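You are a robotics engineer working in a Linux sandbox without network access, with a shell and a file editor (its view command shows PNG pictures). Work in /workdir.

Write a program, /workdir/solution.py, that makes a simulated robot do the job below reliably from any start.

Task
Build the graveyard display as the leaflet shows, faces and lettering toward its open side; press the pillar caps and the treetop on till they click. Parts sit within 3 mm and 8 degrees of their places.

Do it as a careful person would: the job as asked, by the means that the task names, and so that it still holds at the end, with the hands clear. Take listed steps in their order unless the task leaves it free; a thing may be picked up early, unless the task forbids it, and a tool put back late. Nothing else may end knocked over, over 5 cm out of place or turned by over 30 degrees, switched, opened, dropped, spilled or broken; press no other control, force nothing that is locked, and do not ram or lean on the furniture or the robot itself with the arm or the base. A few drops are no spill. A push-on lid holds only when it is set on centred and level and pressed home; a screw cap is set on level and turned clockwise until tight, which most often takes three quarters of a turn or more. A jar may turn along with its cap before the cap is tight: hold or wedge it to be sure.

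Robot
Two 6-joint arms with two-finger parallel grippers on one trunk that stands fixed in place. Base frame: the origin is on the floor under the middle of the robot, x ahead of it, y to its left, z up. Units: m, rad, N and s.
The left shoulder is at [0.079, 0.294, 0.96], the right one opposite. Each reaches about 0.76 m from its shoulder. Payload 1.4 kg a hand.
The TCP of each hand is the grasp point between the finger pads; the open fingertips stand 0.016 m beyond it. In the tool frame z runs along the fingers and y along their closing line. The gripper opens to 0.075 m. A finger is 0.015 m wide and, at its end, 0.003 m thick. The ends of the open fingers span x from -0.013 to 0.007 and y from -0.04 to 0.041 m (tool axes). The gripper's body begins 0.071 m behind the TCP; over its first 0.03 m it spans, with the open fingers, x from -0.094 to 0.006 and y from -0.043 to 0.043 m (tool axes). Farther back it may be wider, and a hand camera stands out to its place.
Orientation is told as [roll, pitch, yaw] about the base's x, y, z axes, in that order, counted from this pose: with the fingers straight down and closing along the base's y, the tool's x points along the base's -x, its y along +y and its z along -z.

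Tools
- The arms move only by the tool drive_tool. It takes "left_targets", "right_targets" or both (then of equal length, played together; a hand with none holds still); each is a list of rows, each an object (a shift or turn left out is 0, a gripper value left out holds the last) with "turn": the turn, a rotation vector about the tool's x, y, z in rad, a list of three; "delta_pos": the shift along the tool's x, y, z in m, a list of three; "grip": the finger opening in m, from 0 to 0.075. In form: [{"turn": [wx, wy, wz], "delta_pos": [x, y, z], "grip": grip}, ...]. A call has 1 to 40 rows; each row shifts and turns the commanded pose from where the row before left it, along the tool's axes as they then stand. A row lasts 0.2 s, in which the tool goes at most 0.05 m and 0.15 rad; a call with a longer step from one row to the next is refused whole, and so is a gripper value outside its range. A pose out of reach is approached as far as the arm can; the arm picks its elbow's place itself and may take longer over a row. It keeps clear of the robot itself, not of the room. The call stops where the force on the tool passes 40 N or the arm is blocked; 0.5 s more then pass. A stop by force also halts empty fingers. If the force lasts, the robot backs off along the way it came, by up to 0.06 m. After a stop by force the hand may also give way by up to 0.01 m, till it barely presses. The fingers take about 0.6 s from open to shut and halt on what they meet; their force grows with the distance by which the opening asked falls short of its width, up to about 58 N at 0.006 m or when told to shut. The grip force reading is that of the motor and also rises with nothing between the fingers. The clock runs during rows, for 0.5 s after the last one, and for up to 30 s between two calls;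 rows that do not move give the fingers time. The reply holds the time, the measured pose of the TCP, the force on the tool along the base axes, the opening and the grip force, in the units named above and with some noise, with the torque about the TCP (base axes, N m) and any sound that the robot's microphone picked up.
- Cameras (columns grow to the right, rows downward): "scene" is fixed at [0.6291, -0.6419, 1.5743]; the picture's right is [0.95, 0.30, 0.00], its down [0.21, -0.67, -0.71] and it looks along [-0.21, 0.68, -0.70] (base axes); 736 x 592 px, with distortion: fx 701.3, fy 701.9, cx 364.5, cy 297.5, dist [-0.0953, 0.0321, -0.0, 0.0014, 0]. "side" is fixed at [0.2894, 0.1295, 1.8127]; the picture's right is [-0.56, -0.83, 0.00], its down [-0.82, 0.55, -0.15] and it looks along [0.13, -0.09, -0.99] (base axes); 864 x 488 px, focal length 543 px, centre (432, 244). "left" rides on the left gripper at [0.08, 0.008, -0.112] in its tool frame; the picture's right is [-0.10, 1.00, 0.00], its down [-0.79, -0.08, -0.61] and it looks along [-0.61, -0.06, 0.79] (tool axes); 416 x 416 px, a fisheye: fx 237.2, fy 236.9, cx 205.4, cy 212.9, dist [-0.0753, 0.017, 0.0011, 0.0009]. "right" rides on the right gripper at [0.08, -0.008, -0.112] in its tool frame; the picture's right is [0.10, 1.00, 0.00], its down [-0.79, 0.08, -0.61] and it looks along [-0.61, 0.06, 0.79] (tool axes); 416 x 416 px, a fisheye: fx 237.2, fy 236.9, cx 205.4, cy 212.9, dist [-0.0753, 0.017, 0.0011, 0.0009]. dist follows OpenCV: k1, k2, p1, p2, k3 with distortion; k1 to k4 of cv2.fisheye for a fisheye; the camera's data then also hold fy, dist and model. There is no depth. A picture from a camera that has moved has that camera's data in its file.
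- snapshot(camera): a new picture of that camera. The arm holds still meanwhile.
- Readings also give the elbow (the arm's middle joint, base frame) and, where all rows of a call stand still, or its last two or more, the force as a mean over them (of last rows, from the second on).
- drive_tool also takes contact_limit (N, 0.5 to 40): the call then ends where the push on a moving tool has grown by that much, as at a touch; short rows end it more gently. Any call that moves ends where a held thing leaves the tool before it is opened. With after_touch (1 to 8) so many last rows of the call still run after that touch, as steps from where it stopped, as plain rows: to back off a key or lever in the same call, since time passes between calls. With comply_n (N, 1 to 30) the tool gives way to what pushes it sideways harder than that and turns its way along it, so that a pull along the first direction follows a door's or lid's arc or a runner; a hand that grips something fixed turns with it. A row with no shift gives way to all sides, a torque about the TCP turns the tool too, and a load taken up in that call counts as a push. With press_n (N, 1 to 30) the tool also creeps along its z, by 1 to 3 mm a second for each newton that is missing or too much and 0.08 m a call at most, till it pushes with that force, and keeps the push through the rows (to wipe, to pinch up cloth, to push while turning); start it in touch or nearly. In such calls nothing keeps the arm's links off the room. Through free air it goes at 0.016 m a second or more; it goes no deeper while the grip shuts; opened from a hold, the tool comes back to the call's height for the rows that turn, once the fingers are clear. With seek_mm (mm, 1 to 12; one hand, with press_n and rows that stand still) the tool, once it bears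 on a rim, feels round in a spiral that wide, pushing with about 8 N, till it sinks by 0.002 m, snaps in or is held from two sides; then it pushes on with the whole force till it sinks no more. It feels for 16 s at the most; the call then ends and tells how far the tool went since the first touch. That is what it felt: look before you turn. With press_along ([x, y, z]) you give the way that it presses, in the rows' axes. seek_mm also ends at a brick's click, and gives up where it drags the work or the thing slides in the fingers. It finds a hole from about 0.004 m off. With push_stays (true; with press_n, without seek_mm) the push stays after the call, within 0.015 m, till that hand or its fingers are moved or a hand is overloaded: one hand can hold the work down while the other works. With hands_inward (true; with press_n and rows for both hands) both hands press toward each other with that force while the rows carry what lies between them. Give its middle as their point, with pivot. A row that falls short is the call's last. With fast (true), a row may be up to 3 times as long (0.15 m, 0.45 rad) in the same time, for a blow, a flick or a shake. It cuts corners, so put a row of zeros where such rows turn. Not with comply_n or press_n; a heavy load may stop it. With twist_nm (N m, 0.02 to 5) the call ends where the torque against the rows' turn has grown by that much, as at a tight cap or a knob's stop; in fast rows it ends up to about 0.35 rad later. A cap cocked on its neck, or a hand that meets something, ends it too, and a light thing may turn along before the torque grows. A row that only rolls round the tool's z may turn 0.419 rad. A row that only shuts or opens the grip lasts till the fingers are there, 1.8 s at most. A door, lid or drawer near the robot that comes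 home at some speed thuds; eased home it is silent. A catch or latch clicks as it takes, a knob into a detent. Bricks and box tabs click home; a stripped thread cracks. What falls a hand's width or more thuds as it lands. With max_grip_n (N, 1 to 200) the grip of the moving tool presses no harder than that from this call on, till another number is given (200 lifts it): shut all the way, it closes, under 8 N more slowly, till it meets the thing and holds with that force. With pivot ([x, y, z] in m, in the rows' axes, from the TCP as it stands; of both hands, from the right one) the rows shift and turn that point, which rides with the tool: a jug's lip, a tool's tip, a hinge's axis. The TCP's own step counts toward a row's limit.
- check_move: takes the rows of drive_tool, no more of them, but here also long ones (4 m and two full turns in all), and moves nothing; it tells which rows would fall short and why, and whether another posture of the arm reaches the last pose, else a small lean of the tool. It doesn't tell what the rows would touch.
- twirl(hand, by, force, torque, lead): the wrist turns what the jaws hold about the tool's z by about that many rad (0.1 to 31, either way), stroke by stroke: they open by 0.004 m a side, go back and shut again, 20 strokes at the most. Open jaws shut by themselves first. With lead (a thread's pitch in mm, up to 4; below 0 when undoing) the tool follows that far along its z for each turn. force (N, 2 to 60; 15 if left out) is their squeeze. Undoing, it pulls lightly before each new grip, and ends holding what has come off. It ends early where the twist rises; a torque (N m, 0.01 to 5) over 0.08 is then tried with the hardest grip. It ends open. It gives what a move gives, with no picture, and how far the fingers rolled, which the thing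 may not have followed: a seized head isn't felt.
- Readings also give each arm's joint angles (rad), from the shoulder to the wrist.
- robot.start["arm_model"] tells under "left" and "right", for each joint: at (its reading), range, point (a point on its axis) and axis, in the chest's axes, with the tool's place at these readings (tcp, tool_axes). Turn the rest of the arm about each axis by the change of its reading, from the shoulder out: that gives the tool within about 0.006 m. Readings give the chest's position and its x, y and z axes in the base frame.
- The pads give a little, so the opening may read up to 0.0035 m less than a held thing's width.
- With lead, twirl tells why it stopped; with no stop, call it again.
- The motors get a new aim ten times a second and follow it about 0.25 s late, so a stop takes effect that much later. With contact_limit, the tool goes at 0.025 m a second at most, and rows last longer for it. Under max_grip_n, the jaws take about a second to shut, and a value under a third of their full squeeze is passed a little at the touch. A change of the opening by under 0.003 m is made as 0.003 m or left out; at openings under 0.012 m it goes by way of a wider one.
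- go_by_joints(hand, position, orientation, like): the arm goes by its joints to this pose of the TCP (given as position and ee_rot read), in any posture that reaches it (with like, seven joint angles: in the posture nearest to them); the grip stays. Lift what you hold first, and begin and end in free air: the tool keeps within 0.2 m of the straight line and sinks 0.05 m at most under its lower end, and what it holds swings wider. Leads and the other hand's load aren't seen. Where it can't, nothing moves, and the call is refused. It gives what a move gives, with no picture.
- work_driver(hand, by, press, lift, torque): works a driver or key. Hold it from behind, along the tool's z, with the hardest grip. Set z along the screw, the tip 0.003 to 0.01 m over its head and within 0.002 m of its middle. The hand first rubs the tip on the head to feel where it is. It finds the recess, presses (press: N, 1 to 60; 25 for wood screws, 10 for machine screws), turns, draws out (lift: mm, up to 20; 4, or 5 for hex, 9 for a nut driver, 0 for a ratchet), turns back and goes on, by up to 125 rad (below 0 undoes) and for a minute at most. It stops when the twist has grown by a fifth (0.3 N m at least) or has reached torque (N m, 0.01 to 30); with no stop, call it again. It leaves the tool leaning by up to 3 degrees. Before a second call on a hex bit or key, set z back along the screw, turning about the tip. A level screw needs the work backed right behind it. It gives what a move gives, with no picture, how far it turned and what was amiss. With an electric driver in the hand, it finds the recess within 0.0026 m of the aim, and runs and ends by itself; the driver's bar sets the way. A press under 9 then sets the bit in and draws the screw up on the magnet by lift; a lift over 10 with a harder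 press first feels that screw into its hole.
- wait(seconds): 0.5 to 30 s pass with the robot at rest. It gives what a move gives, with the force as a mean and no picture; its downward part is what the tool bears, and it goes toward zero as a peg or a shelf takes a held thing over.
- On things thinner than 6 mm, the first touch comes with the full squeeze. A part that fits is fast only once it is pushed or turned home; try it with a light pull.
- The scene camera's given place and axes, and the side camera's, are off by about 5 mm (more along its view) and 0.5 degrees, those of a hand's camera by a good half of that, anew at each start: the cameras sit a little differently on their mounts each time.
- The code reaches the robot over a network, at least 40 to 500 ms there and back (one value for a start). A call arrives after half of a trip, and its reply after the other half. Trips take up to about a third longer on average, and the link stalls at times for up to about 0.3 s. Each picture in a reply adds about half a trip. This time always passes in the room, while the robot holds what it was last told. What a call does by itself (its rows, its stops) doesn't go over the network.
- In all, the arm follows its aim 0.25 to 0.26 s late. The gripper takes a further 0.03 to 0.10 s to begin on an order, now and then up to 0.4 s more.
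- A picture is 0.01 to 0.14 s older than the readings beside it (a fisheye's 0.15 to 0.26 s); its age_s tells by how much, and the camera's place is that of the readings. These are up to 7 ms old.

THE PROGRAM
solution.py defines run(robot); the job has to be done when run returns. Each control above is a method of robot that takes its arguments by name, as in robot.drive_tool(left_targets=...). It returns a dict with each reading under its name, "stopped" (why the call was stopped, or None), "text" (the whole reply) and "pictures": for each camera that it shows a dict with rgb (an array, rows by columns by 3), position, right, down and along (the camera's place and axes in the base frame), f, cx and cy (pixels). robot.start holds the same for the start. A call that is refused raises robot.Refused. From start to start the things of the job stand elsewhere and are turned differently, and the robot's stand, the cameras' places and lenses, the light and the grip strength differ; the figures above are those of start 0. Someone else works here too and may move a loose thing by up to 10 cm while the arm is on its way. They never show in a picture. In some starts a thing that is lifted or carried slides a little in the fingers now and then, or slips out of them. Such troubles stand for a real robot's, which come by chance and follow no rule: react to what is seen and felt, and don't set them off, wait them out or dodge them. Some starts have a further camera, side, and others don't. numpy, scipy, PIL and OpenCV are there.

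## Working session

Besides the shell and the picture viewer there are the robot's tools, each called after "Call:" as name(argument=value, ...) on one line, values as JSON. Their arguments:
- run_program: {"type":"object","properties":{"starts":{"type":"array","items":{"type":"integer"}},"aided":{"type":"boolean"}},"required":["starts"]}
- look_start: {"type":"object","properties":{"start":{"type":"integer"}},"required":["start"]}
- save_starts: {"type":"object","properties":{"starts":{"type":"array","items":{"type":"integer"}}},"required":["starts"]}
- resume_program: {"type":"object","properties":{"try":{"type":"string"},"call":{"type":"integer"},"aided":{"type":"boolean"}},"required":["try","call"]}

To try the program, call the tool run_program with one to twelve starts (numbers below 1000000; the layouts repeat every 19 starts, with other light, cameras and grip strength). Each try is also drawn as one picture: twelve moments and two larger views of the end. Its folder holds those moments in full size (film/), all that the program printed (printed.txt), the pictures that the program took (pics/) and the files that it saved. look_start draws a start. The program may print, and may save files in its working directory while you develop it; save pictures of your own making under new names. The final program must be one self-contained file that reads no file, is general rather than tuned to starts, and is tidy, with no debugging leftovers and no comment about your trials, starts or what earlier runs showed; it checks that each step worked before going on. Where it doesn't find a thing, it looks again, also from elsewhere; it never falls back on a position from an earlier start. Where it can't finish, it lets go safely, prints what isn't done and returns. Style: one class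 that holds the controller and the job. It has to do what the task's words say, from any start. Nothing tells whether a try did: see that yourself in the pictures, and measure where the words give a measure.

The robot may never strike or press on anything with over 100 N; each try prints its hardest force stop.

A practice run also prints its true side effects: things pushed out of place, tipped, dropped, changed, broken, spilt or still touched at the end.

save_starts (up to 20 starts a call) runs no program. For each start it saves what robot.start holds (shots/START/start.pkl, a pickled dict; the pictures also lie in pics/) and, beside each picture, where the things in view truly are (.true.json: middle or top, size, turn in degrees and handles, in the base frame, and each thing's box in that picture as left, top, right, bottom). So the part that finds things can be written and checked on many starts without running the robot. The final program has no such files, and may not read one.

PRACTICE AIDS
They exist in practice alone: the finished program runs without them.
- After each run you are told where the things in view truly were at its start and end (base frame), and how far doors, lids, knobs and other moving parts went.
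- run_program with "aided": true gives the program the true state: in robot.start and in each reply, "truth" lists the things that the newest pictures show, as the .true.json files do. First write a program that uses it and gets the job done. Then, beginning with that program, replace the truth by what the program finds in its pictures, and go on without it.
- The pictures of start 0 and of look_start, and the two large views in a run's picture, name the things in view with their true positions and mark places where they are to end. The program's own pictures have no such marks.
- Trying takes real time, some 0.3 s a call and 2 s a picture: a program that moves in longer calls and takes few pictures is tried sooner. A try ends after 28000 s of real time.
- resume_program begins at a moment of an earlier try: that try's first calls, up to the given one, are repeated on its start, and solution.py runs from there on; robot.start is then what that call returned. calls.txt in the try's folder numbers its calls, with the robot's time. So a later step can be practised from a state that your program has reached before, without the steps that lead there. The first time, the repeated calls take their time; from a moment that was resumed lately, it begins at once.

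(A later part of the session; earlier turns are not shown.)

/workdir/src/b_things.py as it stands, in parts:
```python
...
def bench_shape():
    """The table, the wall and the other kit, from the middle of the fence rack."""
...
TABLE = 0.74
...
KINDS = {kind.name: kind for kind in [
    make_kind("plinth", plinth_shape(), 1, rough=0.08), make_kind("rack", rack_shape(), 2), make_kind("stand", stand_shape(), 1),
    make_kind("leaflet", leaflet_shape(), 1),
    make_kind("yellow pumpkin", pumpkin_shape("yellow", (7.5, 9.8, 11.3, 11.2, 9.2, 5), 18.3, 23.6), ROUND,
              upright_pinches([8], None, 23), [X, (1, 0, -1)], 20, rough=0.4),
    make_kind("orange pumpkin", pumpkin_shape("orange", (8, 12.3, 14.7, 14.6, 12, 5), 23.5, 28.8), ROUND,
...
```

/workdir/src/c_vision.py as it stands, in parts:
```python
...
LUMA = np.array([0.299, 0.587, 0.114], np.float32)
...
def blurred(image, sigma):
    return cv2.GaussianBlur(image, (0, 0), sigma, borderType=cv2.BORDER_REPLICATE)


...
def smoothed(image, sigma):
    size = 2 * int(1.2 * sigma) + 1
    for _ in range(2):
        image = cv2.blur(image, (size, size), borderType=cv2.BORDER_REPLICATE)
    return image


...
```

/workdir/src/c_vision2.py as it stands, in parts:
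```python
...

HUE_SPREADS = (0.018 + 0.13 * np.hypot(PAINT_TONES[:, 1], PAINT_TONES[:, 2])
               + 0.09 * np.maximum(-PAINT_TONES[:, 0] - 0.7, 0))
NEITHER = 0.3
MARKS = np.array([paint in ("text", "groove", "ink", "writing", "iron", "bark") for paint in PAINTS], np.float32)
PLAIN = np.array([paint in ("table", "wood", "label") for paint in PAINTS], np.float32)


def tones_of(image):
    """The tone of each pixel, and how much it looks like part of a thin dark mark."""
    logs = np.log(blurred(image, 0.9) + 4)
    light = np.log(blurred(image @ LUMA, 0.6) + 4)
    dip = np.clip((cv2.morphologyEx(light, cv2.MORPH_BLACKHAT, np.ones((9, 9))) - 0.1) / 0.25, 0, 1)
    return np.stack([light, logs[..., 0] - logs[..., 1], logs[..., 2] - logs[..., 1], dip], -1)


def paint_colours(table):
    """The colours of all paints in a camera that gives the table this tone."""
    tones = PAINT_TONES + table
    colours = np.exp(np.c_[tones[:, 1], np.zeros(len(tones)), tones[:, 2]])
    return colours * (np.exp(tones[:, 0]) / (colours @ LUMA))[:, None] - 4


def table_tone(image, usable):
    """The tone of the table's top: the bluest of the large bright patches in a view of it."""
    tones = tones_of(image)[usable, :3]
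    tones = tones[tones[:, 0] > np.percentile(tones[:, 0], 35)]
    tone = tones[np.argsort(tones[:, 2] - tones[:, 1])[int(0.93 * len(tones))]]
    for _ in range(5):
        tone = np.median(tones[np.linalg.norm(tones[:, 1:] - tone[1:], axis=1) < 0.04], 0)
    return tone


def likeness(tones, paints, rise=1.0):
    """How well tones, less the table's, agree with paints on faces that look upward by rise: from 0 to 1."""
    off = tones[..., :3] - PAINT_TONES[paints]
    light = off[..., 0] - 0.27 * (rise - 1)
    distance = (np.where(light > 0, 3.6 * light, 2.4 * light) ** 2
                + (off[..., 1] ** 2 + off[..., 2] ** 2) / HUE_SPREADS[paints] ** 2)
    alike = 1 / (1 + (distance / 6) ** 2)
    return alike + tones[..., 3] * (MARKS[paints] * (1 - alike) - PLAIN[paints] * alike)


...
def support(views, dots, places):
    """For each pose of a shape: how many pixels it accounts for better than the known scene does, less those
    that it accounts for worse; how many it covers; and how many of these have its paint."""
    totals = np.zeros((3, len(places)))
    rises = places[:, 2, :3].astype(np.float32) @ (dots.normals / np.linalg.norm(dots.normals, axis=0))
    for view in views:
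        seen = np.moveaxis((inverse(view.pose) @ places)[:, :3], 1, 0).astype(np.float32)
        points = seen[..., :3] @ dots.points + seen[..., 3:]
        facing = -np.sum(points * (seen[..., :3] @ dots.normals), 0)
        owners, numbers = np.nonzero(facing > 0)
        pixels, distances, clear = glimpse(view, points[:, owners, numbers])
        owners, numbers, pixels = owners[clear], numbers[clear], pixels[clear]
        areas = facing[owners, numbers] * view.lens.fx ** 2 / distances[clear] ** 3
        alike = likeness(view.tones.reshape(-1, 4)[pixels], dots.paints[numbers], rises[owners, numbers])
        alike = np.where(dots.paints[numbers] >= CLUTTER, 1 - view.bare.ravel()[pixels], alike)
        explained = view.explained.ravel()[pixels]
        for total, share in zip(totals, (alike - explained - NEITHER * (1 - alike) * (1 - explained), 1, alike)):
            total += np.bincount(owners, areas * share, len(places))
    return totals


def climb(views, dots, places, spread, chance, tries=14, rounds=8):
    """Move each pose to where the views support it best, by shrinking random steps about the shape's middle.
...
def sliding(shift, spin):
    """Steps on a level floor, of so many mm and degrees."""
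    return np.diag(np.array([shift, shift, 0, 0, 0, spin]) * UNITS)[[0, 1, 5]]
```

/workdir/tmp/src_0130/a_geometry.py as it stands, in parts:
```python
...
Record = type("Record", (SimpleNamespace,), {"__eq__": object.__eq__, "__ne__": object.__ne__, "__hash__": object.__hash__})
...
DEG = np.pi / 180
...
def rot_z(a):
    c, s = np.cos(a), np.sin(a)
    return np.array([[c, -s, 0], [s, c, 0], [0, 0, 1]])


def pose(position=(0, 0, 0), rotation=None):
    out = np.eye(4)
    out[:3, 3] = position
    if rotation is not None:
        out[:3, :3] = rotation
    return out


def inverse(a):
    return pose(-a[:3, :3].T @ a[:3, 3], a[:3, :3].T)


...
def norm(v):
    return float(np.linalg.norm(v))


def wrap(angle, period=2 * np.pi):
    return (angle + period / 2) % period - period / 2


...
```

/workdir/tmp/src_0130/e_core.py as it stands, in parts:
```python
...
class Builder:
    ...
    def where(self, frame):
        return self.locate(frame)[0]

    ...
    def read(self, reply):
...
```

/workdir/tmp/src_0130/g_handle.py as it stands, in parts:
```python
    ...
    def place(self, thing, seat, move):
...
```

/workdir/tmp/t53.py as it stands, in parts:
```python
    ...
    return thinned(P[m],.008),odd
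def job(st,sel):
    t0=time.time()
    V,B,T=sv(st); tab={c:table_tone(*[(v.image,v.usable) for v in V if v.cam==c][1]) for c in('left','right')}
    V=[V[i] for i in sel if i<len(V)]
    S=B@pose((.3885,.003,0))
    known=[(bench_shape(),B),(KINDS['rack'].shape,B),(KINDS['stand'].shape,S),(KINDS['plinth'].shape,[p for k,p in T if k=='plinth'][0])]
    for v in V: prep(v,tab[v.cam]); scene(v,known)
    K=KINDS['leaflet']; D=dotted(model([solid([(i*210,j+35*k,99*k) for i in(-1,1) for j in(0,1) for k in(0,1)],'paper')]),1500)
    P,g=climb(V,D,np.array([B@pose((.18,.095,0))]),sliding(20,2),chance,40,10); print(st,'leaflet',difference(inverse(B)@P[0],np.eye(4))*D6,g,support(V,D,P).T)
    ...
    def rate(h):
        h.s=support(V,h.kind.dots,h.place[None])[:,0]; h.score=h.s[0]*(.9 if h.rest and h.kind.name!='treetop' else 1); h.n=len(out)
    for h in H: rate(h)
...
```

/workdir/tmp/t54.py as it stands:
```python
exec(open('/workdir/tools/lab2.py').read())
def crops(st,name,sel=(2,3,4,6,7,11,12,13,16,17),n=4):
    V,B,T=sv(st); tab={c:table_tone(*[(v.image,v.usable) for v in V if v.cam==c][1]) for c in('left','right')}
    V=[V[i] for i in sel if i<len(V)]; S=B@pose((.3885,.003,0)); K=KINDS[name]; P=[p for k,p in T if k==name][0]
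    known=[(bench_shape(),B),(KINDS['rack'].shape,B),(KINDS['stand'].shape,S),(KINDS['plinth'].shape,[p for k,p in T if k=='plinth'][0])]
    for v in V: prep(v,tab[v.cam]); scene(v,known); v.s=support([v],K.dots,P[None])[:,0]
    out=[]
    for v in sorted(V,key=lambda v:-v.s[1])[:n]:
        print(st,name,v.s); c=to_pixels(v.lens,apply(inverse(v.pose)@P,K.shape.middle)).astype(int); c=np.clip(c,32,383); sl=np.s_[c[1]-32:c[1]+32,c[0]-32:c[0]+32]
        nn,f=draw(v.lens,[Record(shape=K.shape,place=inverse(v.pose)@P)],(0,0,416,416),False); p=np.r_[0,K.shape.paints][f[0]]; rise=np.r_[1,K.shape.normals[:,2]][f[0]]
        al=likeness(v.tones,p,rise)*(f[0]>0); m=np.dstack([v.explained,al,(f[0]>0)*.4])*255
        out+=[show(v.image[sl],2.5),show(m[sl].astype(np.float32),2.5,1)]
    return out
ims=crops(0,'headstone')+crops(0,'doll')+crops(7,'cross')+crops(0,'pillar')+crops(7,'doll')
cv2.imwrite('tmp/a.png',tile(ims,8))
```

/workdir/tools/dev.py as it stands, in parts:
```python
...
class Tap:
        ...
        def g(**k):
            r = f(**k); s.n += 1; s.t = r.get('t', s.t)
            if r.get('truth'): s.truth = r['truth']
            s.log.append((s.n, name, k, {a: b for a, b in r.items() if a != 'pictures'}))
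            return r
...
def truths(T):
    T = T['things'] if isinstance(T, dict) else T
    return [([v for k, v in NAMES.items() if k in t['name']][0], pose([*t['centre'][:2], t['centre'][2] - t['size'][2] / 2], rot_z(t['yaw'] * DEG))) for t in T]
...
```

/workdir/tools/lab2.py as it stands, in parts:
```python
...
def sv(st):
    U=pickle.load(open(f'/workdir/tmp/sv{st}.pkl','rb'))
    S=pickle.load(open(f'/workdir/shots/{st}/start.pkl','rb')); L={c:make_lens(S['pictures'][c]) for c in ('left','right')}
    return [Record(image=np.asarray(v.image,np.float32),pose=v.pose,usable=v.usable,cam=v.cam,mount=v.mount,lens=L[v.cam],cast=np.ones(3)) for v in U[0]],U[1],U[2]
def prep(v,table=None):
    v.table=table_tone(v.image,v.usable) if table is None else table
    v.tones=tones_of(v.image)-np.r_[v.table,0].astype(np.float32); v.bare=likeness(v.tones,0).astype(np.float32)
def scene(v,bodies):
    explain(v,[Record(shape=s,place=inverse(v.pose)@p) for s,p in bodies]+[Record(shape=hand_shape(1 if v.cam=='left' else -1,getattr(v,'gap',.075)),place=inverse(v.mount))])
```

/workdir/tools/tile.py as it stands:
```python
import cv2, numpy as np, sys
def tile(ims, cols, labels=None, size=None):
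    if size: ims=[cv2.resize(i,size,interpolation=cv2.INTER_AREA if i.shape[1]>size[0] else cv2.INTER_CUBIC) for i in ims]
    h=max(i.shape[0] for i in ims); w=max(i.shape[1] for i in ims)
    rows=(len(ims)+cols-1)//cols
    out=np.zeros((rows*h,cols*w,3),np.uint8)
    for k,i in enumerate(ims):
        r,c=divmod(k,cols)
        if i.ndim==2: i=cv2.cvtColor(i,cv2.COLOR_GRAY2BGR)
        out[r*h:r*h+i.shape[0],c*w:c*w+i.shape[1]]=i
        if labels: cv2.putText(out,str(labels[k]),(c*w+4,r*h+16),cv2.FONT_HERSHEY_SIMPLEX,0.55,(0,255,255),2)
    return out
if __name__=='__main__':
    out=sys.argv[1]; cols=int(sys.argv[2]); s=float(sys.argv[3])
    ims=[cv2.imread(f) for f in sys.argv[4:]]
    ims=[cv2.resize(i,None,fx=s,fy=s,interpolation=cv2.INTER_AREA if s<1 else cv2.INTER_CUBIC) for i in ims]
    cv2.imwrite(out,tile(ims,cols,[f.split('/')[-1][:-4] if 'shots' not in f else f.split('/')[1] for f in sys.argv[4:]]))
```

View /workdir/tmp/a.png

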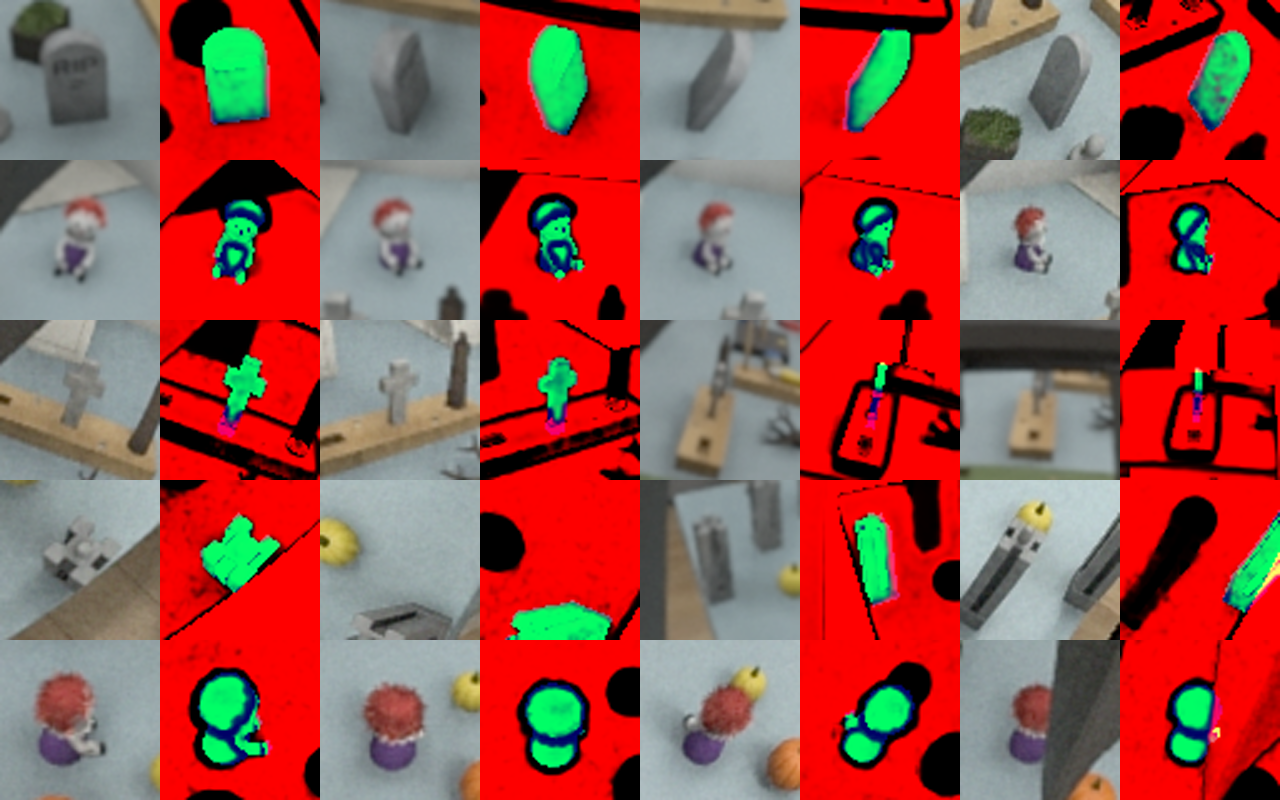

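```bash
cd /workdir; python - <<'E'
s=open('src/c_vision2.py').read()
s=s.replace("(0.018 + 0.13 * np.hypot(PAINT_TONES[:, 1], PAINT_TONES[:, 2])","(np.hypot(0.018, 0.23 * np.linalg.norm(PAINT_TONES[:, 1:], axis=1))")
open('src/c_vision2.py','w').write(s)
E
python tmp/t53.py
```

```text
0 leaflet [130.94 109.33  -0.     0.     0.    -1.36] [38619.66] [[38619.66 60811.95 60019.28]]
  pillar    r0 2952 0.60 0.78 err 0 0 yaw 2 | cross r0 0.87
  headstone r0 2439 0.53 0.74 err 1 -2 yaw -2 | cross r0 0.98
  pillar    r0 1366 0.66 0.85 err -2 -0 yaw -2 | cross r0 0.83
  pillar    r0 1319 0.58 0.78 err -1 -0 yaw 2 | cross r0 0.84
  cross     r0 1157 0.41 0.65 err 0 0 yaw 0
  doll      r0 881 0.35 0.51 err 2 1 yaw 5 | treetop r0 0.76
0 missing {} 57 blobs; t 0.7 3.7 4.2
1 leaflet [195.78 107.26   0.    -0.    -0.     0.4 ] [43415.73] [[43415.73 67063.49 66291.06]]
  pillar    r0 3094 0.72 0.86 err -2 1 yaw -1 | cross r0 0.85
  pillar    r0 2416 0.73 0.86 err -1 -1 yaw -1 | cross r0 0.85
  doll      r0 1505 0.42 0.56 err -0 1 yaw -8 | treetop r0 0.47
  pillar    r0 1460 0.74 0.92 err -1 -1 yaw 3 | headstone r0 0.84
  cross     r0 1071 0.41 0.65 err 0 -0 yaw 0
  headstone r0 1019 0.40 0.85 err -0 -1 yaw -5 | cap r2 0.78
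  pillar    r0 869 0.52 0.86 err -1 1 yaw -2 | treetop r2 0.99
1 missing {} 33 blobs; t 0.8 3.0 4.1
2 leaflet [188.11 107.02  -0.     0.    -0.    -0.35] [49753.49] [[49753.49 73495.75 72358.33]]
  pillar    r0 3311 0.60 0.79 err 0 -0 yaw -4 | cross r0 0.86
  headstone r4 2409 0.63 0.76 err -13 -25 yaw 1 | headstone r3 0.99
  pillar    r0 2150 0.59 0.78 err 1 1 yaw 1 | cross r0 0.85
  doll      r0 1118 0.39 0.54 err -1 -0 yaw -2 | treetop r0 0.49
  cross     r0 756 0.28 0.60 err 0 -0 yaw 0
2 missing {'pillar': 1} 36 blobs; t 0.8 2.8 3.9
5 leaflet [230.47 109.     0.     0.    -0.     1.29] [44521.53] [[44521.53 68074.85 67193.63]]
  pillar    r0 3585 0.63 0.79 err 1 -1 yaw 6 | cross r0 0.82
  pillar    r0 1775 0.66 0.86 err -3 -1 yaw 3 | cross r0 0.95
  doll      r0 857 0.43 0.61 err 2 2 yaw 7 | treetop r0 0.83
  headstone r0 842 0.42 0.75 err 4 1 yaw 176 | cross r0 0.86
  cross     r0 729 0.30 0.63 err 0 -0 yaw 0
5 missing {} 28 blobs; t 0.7 2.5 3.8
7 leaflet [182.75 107.84  -0.    -0.    -0.    -1.03] [45268.77] [[45268.77 64213.22 63358.38]]
  pillar    r0 3926 0.73 0.85 err 1 -0 yaw 3 | cross r0 0.80
  pillar    r0 2494 0.76 0.92 err -2 1 yaw -1 | headstone r0 0.86
  doll      r0 2410 0.45 0.58 err -2 0 yaw -4 | treetop r0 0.46
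  pillar    r0 2332 0.76 0.89 err -2 -1 yaw 0 | cross r0 0.82
  pillar    r0 2254 0.75 0.89 err -2 0 yaw 4 | cross r0 0.82
  trunk     r1 806 0.52 0.75 err -54 -139 yaw 0
  cross     r0 314 0.41 0.63 err 0 0 yaw 0
7 missing {} 24 blobs; t 0.7 2.5 4.0
9 leaflet [211.73 102.7   -0.     0.    -0.     1.56] [36269.52] [[36269.52 56716.66 56053.2 ]]
  pillar    r0 3384 0.69 0.84 err -0 1 yaw -0 | cross r0 0.89
  pillar    r0 2756 0.67 0.84 err -1 2 yaw 4 | cross r0 0.91
  cross     r0 2317 0.60 0.78 err -160 256 yaw -84 | headstone r0 0.97
  pillar    r0 1990 0.68 0.84 err 1 2 yaw 2 | cross r0 0.84
  treetop   r1 1295 0.29 0.63  | cap r1 0.13
  pillar    r0 491 0.49 0.87 err 1 -1 yaw -2 | headstone r0 0.91
  headstone r3 156 0.29 0.63 err 218 172 yaw -122 | headstone r4 0.94
9 missing {} 33 blobs; t 0.7 2.7 3.8
13 leaflet [216.83 106.29   0.    -0.    -0.     1.04] [39711.88] [[39711.88 60925.23 60081.57]]
  pillar    r0 2835 0.52 0.73 err -1 0 yaw 1 | cross r0 0.87
  cross     r0 1537 0.45 0.67 err -74 17 yaw -62 | headstone r0 0.82
  pillar    r0 931 0.52 0.85 err 3 2 yaw -5 | cross r0 0.99
  pillar    r0 871 0.47 0.80 err 2 1 yaw 4 | cross r0 0.93
13 missing {'headstone': 1} 42 blobs; t 0.7 3.3 3.9
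15 leaflet [171.98  84.76  -0.    -0.    -0.     3.05] [40504.32] [[40504.32 58382.22 57661.46]]
  pillar    r0 3941 0.70 0.84 err -1 0 yaw 5 | cross r0 0.85
  pillar    r0 3496 0.67 0.83 err -1 0 yaw 2 | cross r0 0.82
  pillar    r0 3384 0.71 0.86 err -1 1 yaw 0 | cross r0 0.86
  cross     r0 2845 0.74 0.85 err -208 64 yaw 35 | headstone r0 0.99
  pillar    r0 2654 0.65 0.85 err -2 0 yaw -2 | cross r0 0.84
  doll      r0 2138 0.44 0.57 err 1 1 yaw 3 | treetop r0 0.27
  yellow pu r0 332 0.43 0.56 err 1 0 yaw 0 | yellow pumpkin r2 0.96
  fence     r1 200 0.32 0.68 err 31 22 yaw -80 | cap r0 0.78
15 missing {'headstone': 1} 34 blobs; t 0.7 2.9 3.8
```

```bash
cd /workdir; python - <<'E'
s=open('tmp/t53.py').read()
s=s.replace("h.s=support(V,h.kind.dots,h.place[None])[:,0];","h.s=sum(r[:,r[0].argmax()] for r in [support([v],h.kind.dots,JIT@h.place) for v in V]);")
s=s.replace("def job(","JIT=np.array([pose((x,y,0)) for x in(-.0018,0,.0018) for y in (-.0018,0,.0018)])\ndef job(")
open('tmp/t53.py','w').write(s)
E
python tmp/t53.py | grep -v leaflet
```

```text
  pillar    r0 2992 0.61 0.79 err 0 0 yaw 2 | cross r0 0.88
  headstone r0 2477 0.54 0.74 err 1 -2 yaw -2 | cross r0 0.98
  pillar    r0 1404 0.66 0.85 err -2 -0 yaw -2 | cross r0 0.86
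  pillar    r0 1336 0.59 0.78 err -1 -0 yaw 2 | cross r0 0.85
  cross     r0 1223 0.44 0.67 err 0 0 yaw 0
  doll      r0 907 0.36 0.52 err 2 1 yaw 5 | treetop r0 0.78
0 missing {} 57 blobs; t 0.8 4.0 4.6
  pillar    r0 3111 0.72 0.86 err -2 1 yaw -1 | cross r0 0.86
  pillar    r0 2436 0.74 0.87 err -1 -1 yaw -1 | cross r0 0.86
  doll      r0 1531 0.42 0.56 err -0 1 yaw -8 | treetop r0 0.50
  pillar    r0 1465 0.75 0.92 err -1 -1 yaw 3 | headstone r0 0.89
  cross     r0 1152 0.44 0.67 err 0 -0 yaw 0
  headstone r0 1054 0.41 0.86 err -0 -1 yaw -5 | cap r2 0.78
  pillar    r0 896 0.53 0.86 err -1 1 yaw -2 | headstone r0 0.97
1 missing {} 33 blobs; t 0.8 3.0 4.2
  pillar    r0 3338 0.60 0.79 err 0 -0 yaw -4 | cross r0 0.86
  pillar    r0 2223 0.62 0.79 err 1 1 yaw 1 | cross r0 0.88
  headstone r3 2458 0.63 0.76 err 6 23 yaw 11 | headstone r4 0.99
  doll      r0 1157 0.40 0.55 err -1 -0 yaw -2 | treetop r0 0.48
  cross     r0 862 0.32 0.62 err 0 -0 yaw 0
2 missing {'pillar': 1} 36 blobs; t 0.7 2.6 3.9
  pillar    r0 3625 0.63 0.79 err 1 -1 yaw 6 | cross r0 0.84
  pillar    r0 1802 0.67 0.87 err -3 -1 yaw 3 | cross r0 0.95
  cross     r0 908 0.38 0.68 err 0 -0 yaw 0
  headstone r0 878 0.45 0.75 err 4 1 yaw 176 | cross r0 0.85
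  doll      r0 883 0.44 0.62 err 2 2 yaw 7 | treetop r0 0.85
5 missing {} 28 blobs; t 0.7 2.5 4.0
  headstone r0 2614 0.59 0.86 err -1 1 yaw -178 | cross r0 0.81
  pillar    r0 2511 0.78 0.93 err -2 1 yaw -1 | headstone r0 0.89
  pillar    r0 2341 0.76 0.89 err -2 -1 yaw 0 | cross r0 0.83
  pillar    r0 2258 0.75 0.89 err -2 0 yaw 4 | cross r0 0.83
  trunk     r1 845 0.55 0.76 err -54 -139 yaw 0
  cross     r0 320 0.42 0.64 err 0 0 yaw 0
7 missing {} 24 blobs; t 0.7 2.5 4.2
  pillar    r0 3423 0.70 0.85 err -0 1 yaw -0 | cross r0 0.89
  pillar    r0 2815 0.69 0.84 err -1 2 yaw 4 | cross r0 0.92
  cross     r0 2404 0.62 0.79 err -160 256 yaw -84 | headstone r0 0.96
  pillar    r0 2022 0.71 0.85 err 1 2 yaw 2 | cross r0 0.86
  treetop   r1 1344 0.30 0.63  | cap r1 0.17
  cap       r0 1055 0.83 0.91  | cross r1 0.98
  pillar    r0 499 0.50 0.88 err 1 -1 yaw -2 | headstone r0 0.92
  headstone r3 206 0.37 0.68 err 218 172 yaw -122 | cap r0 0.95
9 missing {} 33 blobs; t 0.7 2.6 4.2
  pillar    r0 2859 0.53 0.73 err -1 0 yaw 1 | cross r0 0.88
  cross     r0 1592 0.47 0.68 err -74 17 yaw -62 | headstone r0 0.82
  pillar    r0 983 0.55 0.86 err 3 2 yaw -5 | cross r0 0.95
  pillar    r0 892 0.48 0.81 err 2 1 yaw 4 | cross r0 0.92
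  headstone r3 142 0.31 0.59 err 153 375 yaw 126 | headstone r4 0.88
13 missing {} 42 blobs; t 0.7 3.3 4.4
  pillar    r0 3964 0.70 0.84 err -1 0 yaw 5 | cross r0 0.86
  pillar    r0 3520 0.68 0.83 err -1 0 yaw 2 | cross r0 0.83
  pillar    r0 3437 0.72 0.86 err -1 1 yaw 0 | cross r0 0.86
  cross     r0 2932 0.76 0.86 err -208 64 yaw 35 | headstone r0 0.97
  pillar    r0 2704 0.69 0.86 err -2 0 yaw -2 | cross r0 0.84
  fence     r0 1182 0.38 0.92 err 0 0 yaw 0
  yellow pu r0 335 0.43 0.57 err 1 0 yaw 0 | yellow pumpkin r2 0.98
15 missing {'headstone': 1} 34 blobs; t 0.7 3.0 4.1
```

```bash
cd /workdir; python - <<'E'
s=open('src/c_vision2.py').read()
a=s.index('def tones_of'); b=s.index('def paint_colours')
s=s[:a]+'''def tones_of(image):
    logs = np.log(blurred(image, 0.9) + 4)
    return np.stack([np.log(blurred(image @ LUMA, 0.6) + 4), logs[..., 0] - logs[..., 1], logs[..., 2] - logs[..., 1]], -1)


def traits_of(image, table):
    """For each pixel: its tone less that of the table nearby, how much it looks like part of a thin dark mark,
    and how far an edge may have smeared its hue."""
    tones = tones_of(image) - table
    light = np.ascontiguousarray(tones[..., 0])
    dip = np.clip((cv2.morphologyEx(light, cv2.MORPH_BLACKHAT, np.ones((9, 9))) - 0.1) / 0.25, 0, 1)
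    smear = blurred(cv2.morphologyEx(light, cv2.MORPH_GRADIENT, np.ones((3, 3))), 1.0)
    bare = ((np.hypot(tones[..., 1], tones[..., 2]) < 0.03) & (smear < 0.15) & (light > -1)).astype(np.float32)
    tones[..., 0] -= smoothed(light * bare, 14) / (smoothed(bare, 14) + 0.02)
    return np.dstack([tones, dip, SMEAR * np.maximum(smear - 0.08, 0)])


'''+s[b:]
s=s.replace("tones = tones_of(image)[usable, :3]","tones = tones_of(image)[usable]")
s=s.replace("view.tones.reshape(-1, 4)","view.tones.reshape(-1, 5)")
s=s.replace('''    distance = (np.where(light > 0, 3.6 * light, 2.4 * light) ** 2
                + (off[..., 1] ** 2 + off[..., 2] ** 2) / HUE_SPREADS[paints] ** 2)''','''    distance = ((light * np.where(light > 0, K1, K2 + K3 * PLAIN[paints])) ** 2
                + (off[..., 1] ** 2 + off[..., 2] ** 2) / (HUE_SPREADS[paints] ** 2 + tones[..., 4] ** 2))''')
s=s.replace("NEITHER = 0.3\n","NEITHER = 0.3\nSMEAR = 0.15\nK1, K2, K3 = 4.5, 2.4, 4\n",1)
open('src/c_vision2.py','w').write(s)
s=open('tools/lab2.py').read()
s=s.replace("tones_of(v.image)-np.r_[v.table,0].astype(np.float32);","traits_of(v.image,v.table);")
open('tools/lab2.py','w').write(s)
E
cat > tmp/t55.py <<'E'
# margins between grey kinds at true sites
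exec(open('/workdir/tools/lab2.py').read())
chance=np.random.default_rng(0)
DATA=[]
for st in (0,1,5,7,9,13,15):
    V,B,T=sv(st); tab={c:table_tone(*[(v.image,v.usable) for v in V if v.cam==c][1]) for c in('left','right')}
    V=[V[i] for i in (2,3,4,6,7,11,12,13,16,17) if i<len(V)]; S=B@pose((.3885,.003,0))
    for v in V: v.table=tab[v.cam]; v.image=v.image.astype(np.uint8)
    DATA.append((st,V,B,S,T))
def trial(**k):
    globals().update(k); R={}
    for st,V0,B,S,T in DATA:
        V=[Record(**vars(v)) for v in V0]
        known=[(bench_shape(),B),(KINDS['rack'].shape,B),(KINDS['stand'].shape,S),(KINDS['leaflet'].shape,B@pose((.18,.105,0)))]+[(KINDS[k].shape,p) for k,p in T if k in('plinth','fence')]
        for v in V: v.image=v.image.astype(np.float32); prep(v,v.table); scene(v,known)
        for kind,p in T:
            if kind not in('pillar','headstone','ghost'): continue
            U=[v for v in V if support([v],KINDS[kind].dots,p[None])[1,0]>30]; g={}
            for name in('pillar','headstone','cross','cap','ghost'):
                D=KINDS[name].dots; P=np.array([p@pose(rotation=rot_z(a*DEG)) for a in range(0,180,30)]); P=P[[support(U,D,P)[0].argmax()]]
                P,G=climb(U,D,P,sliding(3,10),chance); g[name]=G[0]
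                if name==kind: s=support(U,D,P)[:,0]; R.setdefault((kind,'share'),[]).append(s[0]/s[1])
            for name in g:
                if name!=kind: R.setdefault((kind,name),[]).append(g[name]/g[kind])
    print(k,' '.join(f'{a[0]}/{b[:3]} {np.median(r):.2f},{(min if b=="share" else max)(r):.2f}' for (a,b),r in R.items() if b=='share' or max(r)>.7))
if __name__=='__main__':
    for k in eval(sys.argv[1]): trial(**k)
E
time python tmp/t55.py "[dict(SMEAR=0,K3=0,K1=3.6),dict(SMEAR=0,K3=4,K1=4.5),dict(SMEAR=.15),dict(SMEAR=.3),dict(SMEAR=.15,NEITHER=0),dict(NEITHER=.6)]"
```

```text
{'SMEAR': 0, 'K3': 0, 'K1': 3.6} p/sha 0.68,0.10 p/hea 0.71,2.68 p/cro 0.85,2.31 p/cap 0.45,0.95 h/sha 0.43,0.29 h/pil 0.60,0.73 h/cro 0.99,1.17 h/cap 0.42,0.72 g/sha 0.87,0.72 g/cap 0.67,0.75
{'SMEAR': 0, 'K3': 4, 'K1': 4.5} p/sha 0.69,0.06 p/hea 0.73,4.65 p/cro 0.84,3.51 p/cap 0.47,2.01 h/sha 0.47,0.36 h/cro 0.90,0.98 h/cap 0.46,0.81 g/sha 0.87,0.71
{'SMEAR': 0.15} p/sha 0.72,0.10 p/hea 0.77,2.79 p/cro 0.81,2.08 p/cap 0.51,1.49 h/sha 0.53,0.44 h/cro 0.76,0.86 h/cap 0.46,0.77 g/sha 0.82,0.72
{'SMEAR': 0.3} p/sha 0.71,0.12 p/hea 0.78,2.26 p/cro 0.79,1.88 p/cap 0.54,1.56 h/sha 0.56,0.45 h/cro 0.72,0.83 h/cap 0.47,0.79 g/sha 0.77,0.70
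{'SMEAR': 0.15, 'NEITHER': 0} p/sha 0.75,0.12 p/hea 0.78,2.48 p/cro 0.80,1.96 p/cap 0.52,1.41 h/sha 0.56,0.45 h/cro 0.76,0.87 h/cap 0.46,0.78 g/sha 0.84,0.76 g/cap 0.65,0.71
{'NEITHER': 0.6} p/sha 0.71,0.10 p/hea 0.75,2.86 p/cro 0.81,2.20 p/cap 0.50,1.46 h/sha 0.51,0.38 h/cro 0.77,0.86 h/cap 0.45,0.77 g/sha 0.81,0.69
real	0m33.721s
user	0m32.981s
sys	0m0.732s
```

```bash
cd /workdir; cat > tmp/t56.py <<'E'
exec(open('/workdir/tmp/t54.py').read().split("ims=crops")[0].replace("P=[p for k,p in T if k==name][0]","P=[p for k,p in T if k==name][idx]").replace("def crops(st,name,","def crops(st,name,idx,").replace("known=[","known=[(KINDS['leaflet'].shape,B@pose((.18,.105,0))),"))
ims=[]
for st in (0,1,2,5,7,9,13,15):
    V,B,T=sv(st); tab={c:table_tone(*[(v.image,v.usable) for v in V if v.cam==c][1]) for c in('left','right')}
    V=[V[i] for i in (2,3,4,6,7,11,12,13,16,17) if i<len(V)]
    known=[(bench_shape(),B),(KINDS['rack'].shape,B),(KINDS['leaflet'].shape,B@pose((.18,.105,0)))]
    for v in V: prep(v,tab[v.cam]); scene(v,known)
    for i,p in enumerate([p for k,p in T if k=='pillar']):
        s=support(V,KINDS['pillar'].dots,p[None])[:,0]
        if s[0]<.42*s[1]: print(st,i,s,(inverse(B)@p)[:2,3]); ims+=crops(st,'pillar',i)
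cv2.imwrite('tmp/a.png',tile(ims,8))
E
python tmp/t56.py | grep -v pillar
```

```text
2 0 [ 83.29 406.14 342.29] [-0.09 -0.22]
9 2 [ 15.02 401.63 309.19] [-0.03  0.16]
13 3 [ 635.95 1561.11 1231.12] [-0.05  0.14]
```

View /workdir/tmp/a.png

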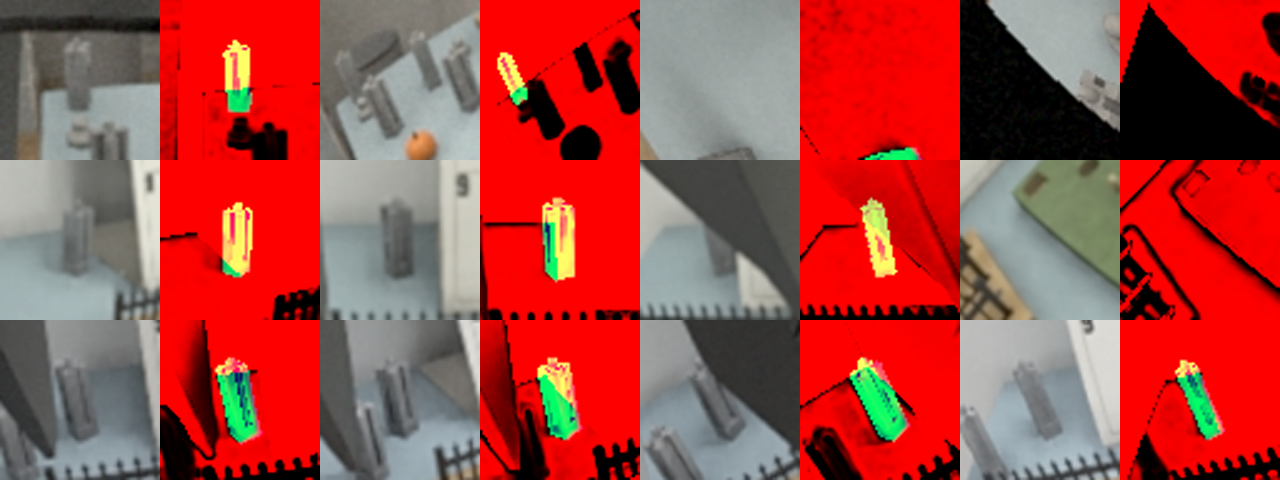

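```bash
cd /workdir
cat > tmp/t57.py <<'E'
exec(open('/workdir/tools/lab2.py').read())
import json
for st in range(19):
    T={}
    for f in glob.glob(f'shots/{st}/pics/*.true.json'):
        d=json.load(open(f)); d=d['things'] if isinstance(d,dict) else d
        for t in d: T[(t['name'],round(t['centre'][0],2),round(t['centre'][1],2))]=t
    T=truths(list(T.values())); f=[p for k,p in T if k=='fence']; B=pose([*np.mean(f,0)[:2,3],TABLE],f[0][:3,:3]@rot_z(np.pi*(f[0][1,0]>0)))
    s=f'{st:2d} rack {B[0,3]:.3f},{B[1,3]:.3f} '
    for n in('plinth','ghost','headstone','doll'):
        for k,p in T:
            if k==n: face=-p[:3,1]; s+=f'{n[:5]} {p[0,3]:.2f},{p[1,3]:5.2f} f{wrap(np.arctan2(face[1],face[0])-np.pi)/DEG:4.0f} | '
    print(s)
E
python tmp/t57.py
```

```text
 0 rack 0.597,0.255 plint 0.57, 0.06 f   0 | ghost 0.39,-0.08 f  33 | heads 0.52,-0.15 f  83 | doll 0.71,-0.15 f  45 | 
 1 rack 0.497,0.205 plint 0.46, 0.02 f  -1 | ghost 0.39,-0.10 f 141 | heads 0.57,-0.13 f-124 | doll 0.30,-0.21 f  99 | 
 2 rack 0.497,0.305 plint 0.50, 0.12 f  -2 | ghost 0.36, 0.03 f-131 | heads 0.55,-0.01 f  60 | doll 0.29,-0.10 f-135 | 
 3 rack 0.497,0.255 plint 0.49, 0.05 f   1 | ghost 0.37,-0.08 f   0 | heads 0.42,-0.13 f-178 | doll 0.57,-0.12 f  41 | 
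 4 rack 0.547,0.355 plint 0.52, 0.17 f  -2 | ghost 0.35, 0.15 f -85 | heads 0.49, 0.01 f-179 | doll 0.59, 0.04 f  14 | 
 5 rack 0.597,0.205 plint 0.59, 0.02 f   6 | ghost 0.66,-0.22 f -29 | heads 0.71,-0.26 f -58 | doll 0.66,-0.30 f  66 | 
 6 rack 0.597,0.305 plint 0.57, 0.13 f   1 | ghost 0.74,-0.18 f-114 | heads 0.65,-0.22 f  75 | doll 0.45, 0.01 f -65 | 
 7 rack 0.489,0.143 plint 0.61, 0.00 f  50 | ghost 0.45, 0.02 f-110 | heads 0.56, 0.17 f-159 | doll 0.58,-0.19 f 177 | 
 8 rack 0.597,0.305 plint 0.59, 0.12 f  -3 | ghost 0.54, 0.00 f -26 | heads 0.45,-0.13 f -36 | doll 0.49,-0.02 f -64 | 
 9 rack 0.647,0.205 plint 0.61, 0.00 f   5 | ghost 0.49,-0.01 f-100 | heads 0.49, 0.07 f -85 | doll 0.57,-0.25 f  60 | 
10 rack 0.647,0.255 plint 0.65, 0.05 f  -5 | ghost 0.53,-0.14 f-163 | heads 0.41, 0.19 f   3 | doll 0.71,-0.09 f  31 | 
11 rack 0.597,0.255 plint 0.55, 0.08 f  -7 | ghost 0.41,-0.13 f-171 | heads 0.48,-0.14 f -70 | doll 0.67,-0.18 f-105 | 
12 rack 0.497,0.305 plint 0.45, 0.12 f   1 | ghost 0.30,-0.00 f  78 | heads 0.52,-0.25 f-151 | doll 0.31, 0.18 f  14 | 
13 rack 0.447,0.255 plint 0.38, 0.06 f   4 | ghost 0.36,-0.24 f -86 | heads 0.38,-0.12 f 119 | doll 0.35,-0.17 f  87 | 
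14 rack 0.647,0.255 plint 0.63, 0.05 f   5 | ghost 0.51, 0.25 f-171 | heads 0.49,-0.07 f  28 | doll 0.45,-0.13 f -20 | 
15 rack 0.647,0.155 plint 0.60,-0.02 f 172 | ghost 0.45,-0.10 f -83 | heads 0.44,-0.18 f-149 | doll 0.46,-0.27 f  46 | 
16 rack 0.547,0.255 plint 0.55, 0.08 f  -2 | ghost 0.47,-0.11 f -63 | heads 0.48,-0.07 f-117 | doll 0.37,-0.14 f -22 | 
17 rack 0.597,0.305 plint 0.57, 0.11 f   0 | ghost 0.64,-0.18 f -75 | heads 0.48, 0.23 f  -1 | doll 0.65,-0.01 f -54 | 
18 rack 0.547,0.255 plint 0.53, 0.05 f   2 | ghost 0.45, 0.19 f -47 | heads 0.39,-0.12 f -98 | doll 0.59,-0.07 f -17 | 
```

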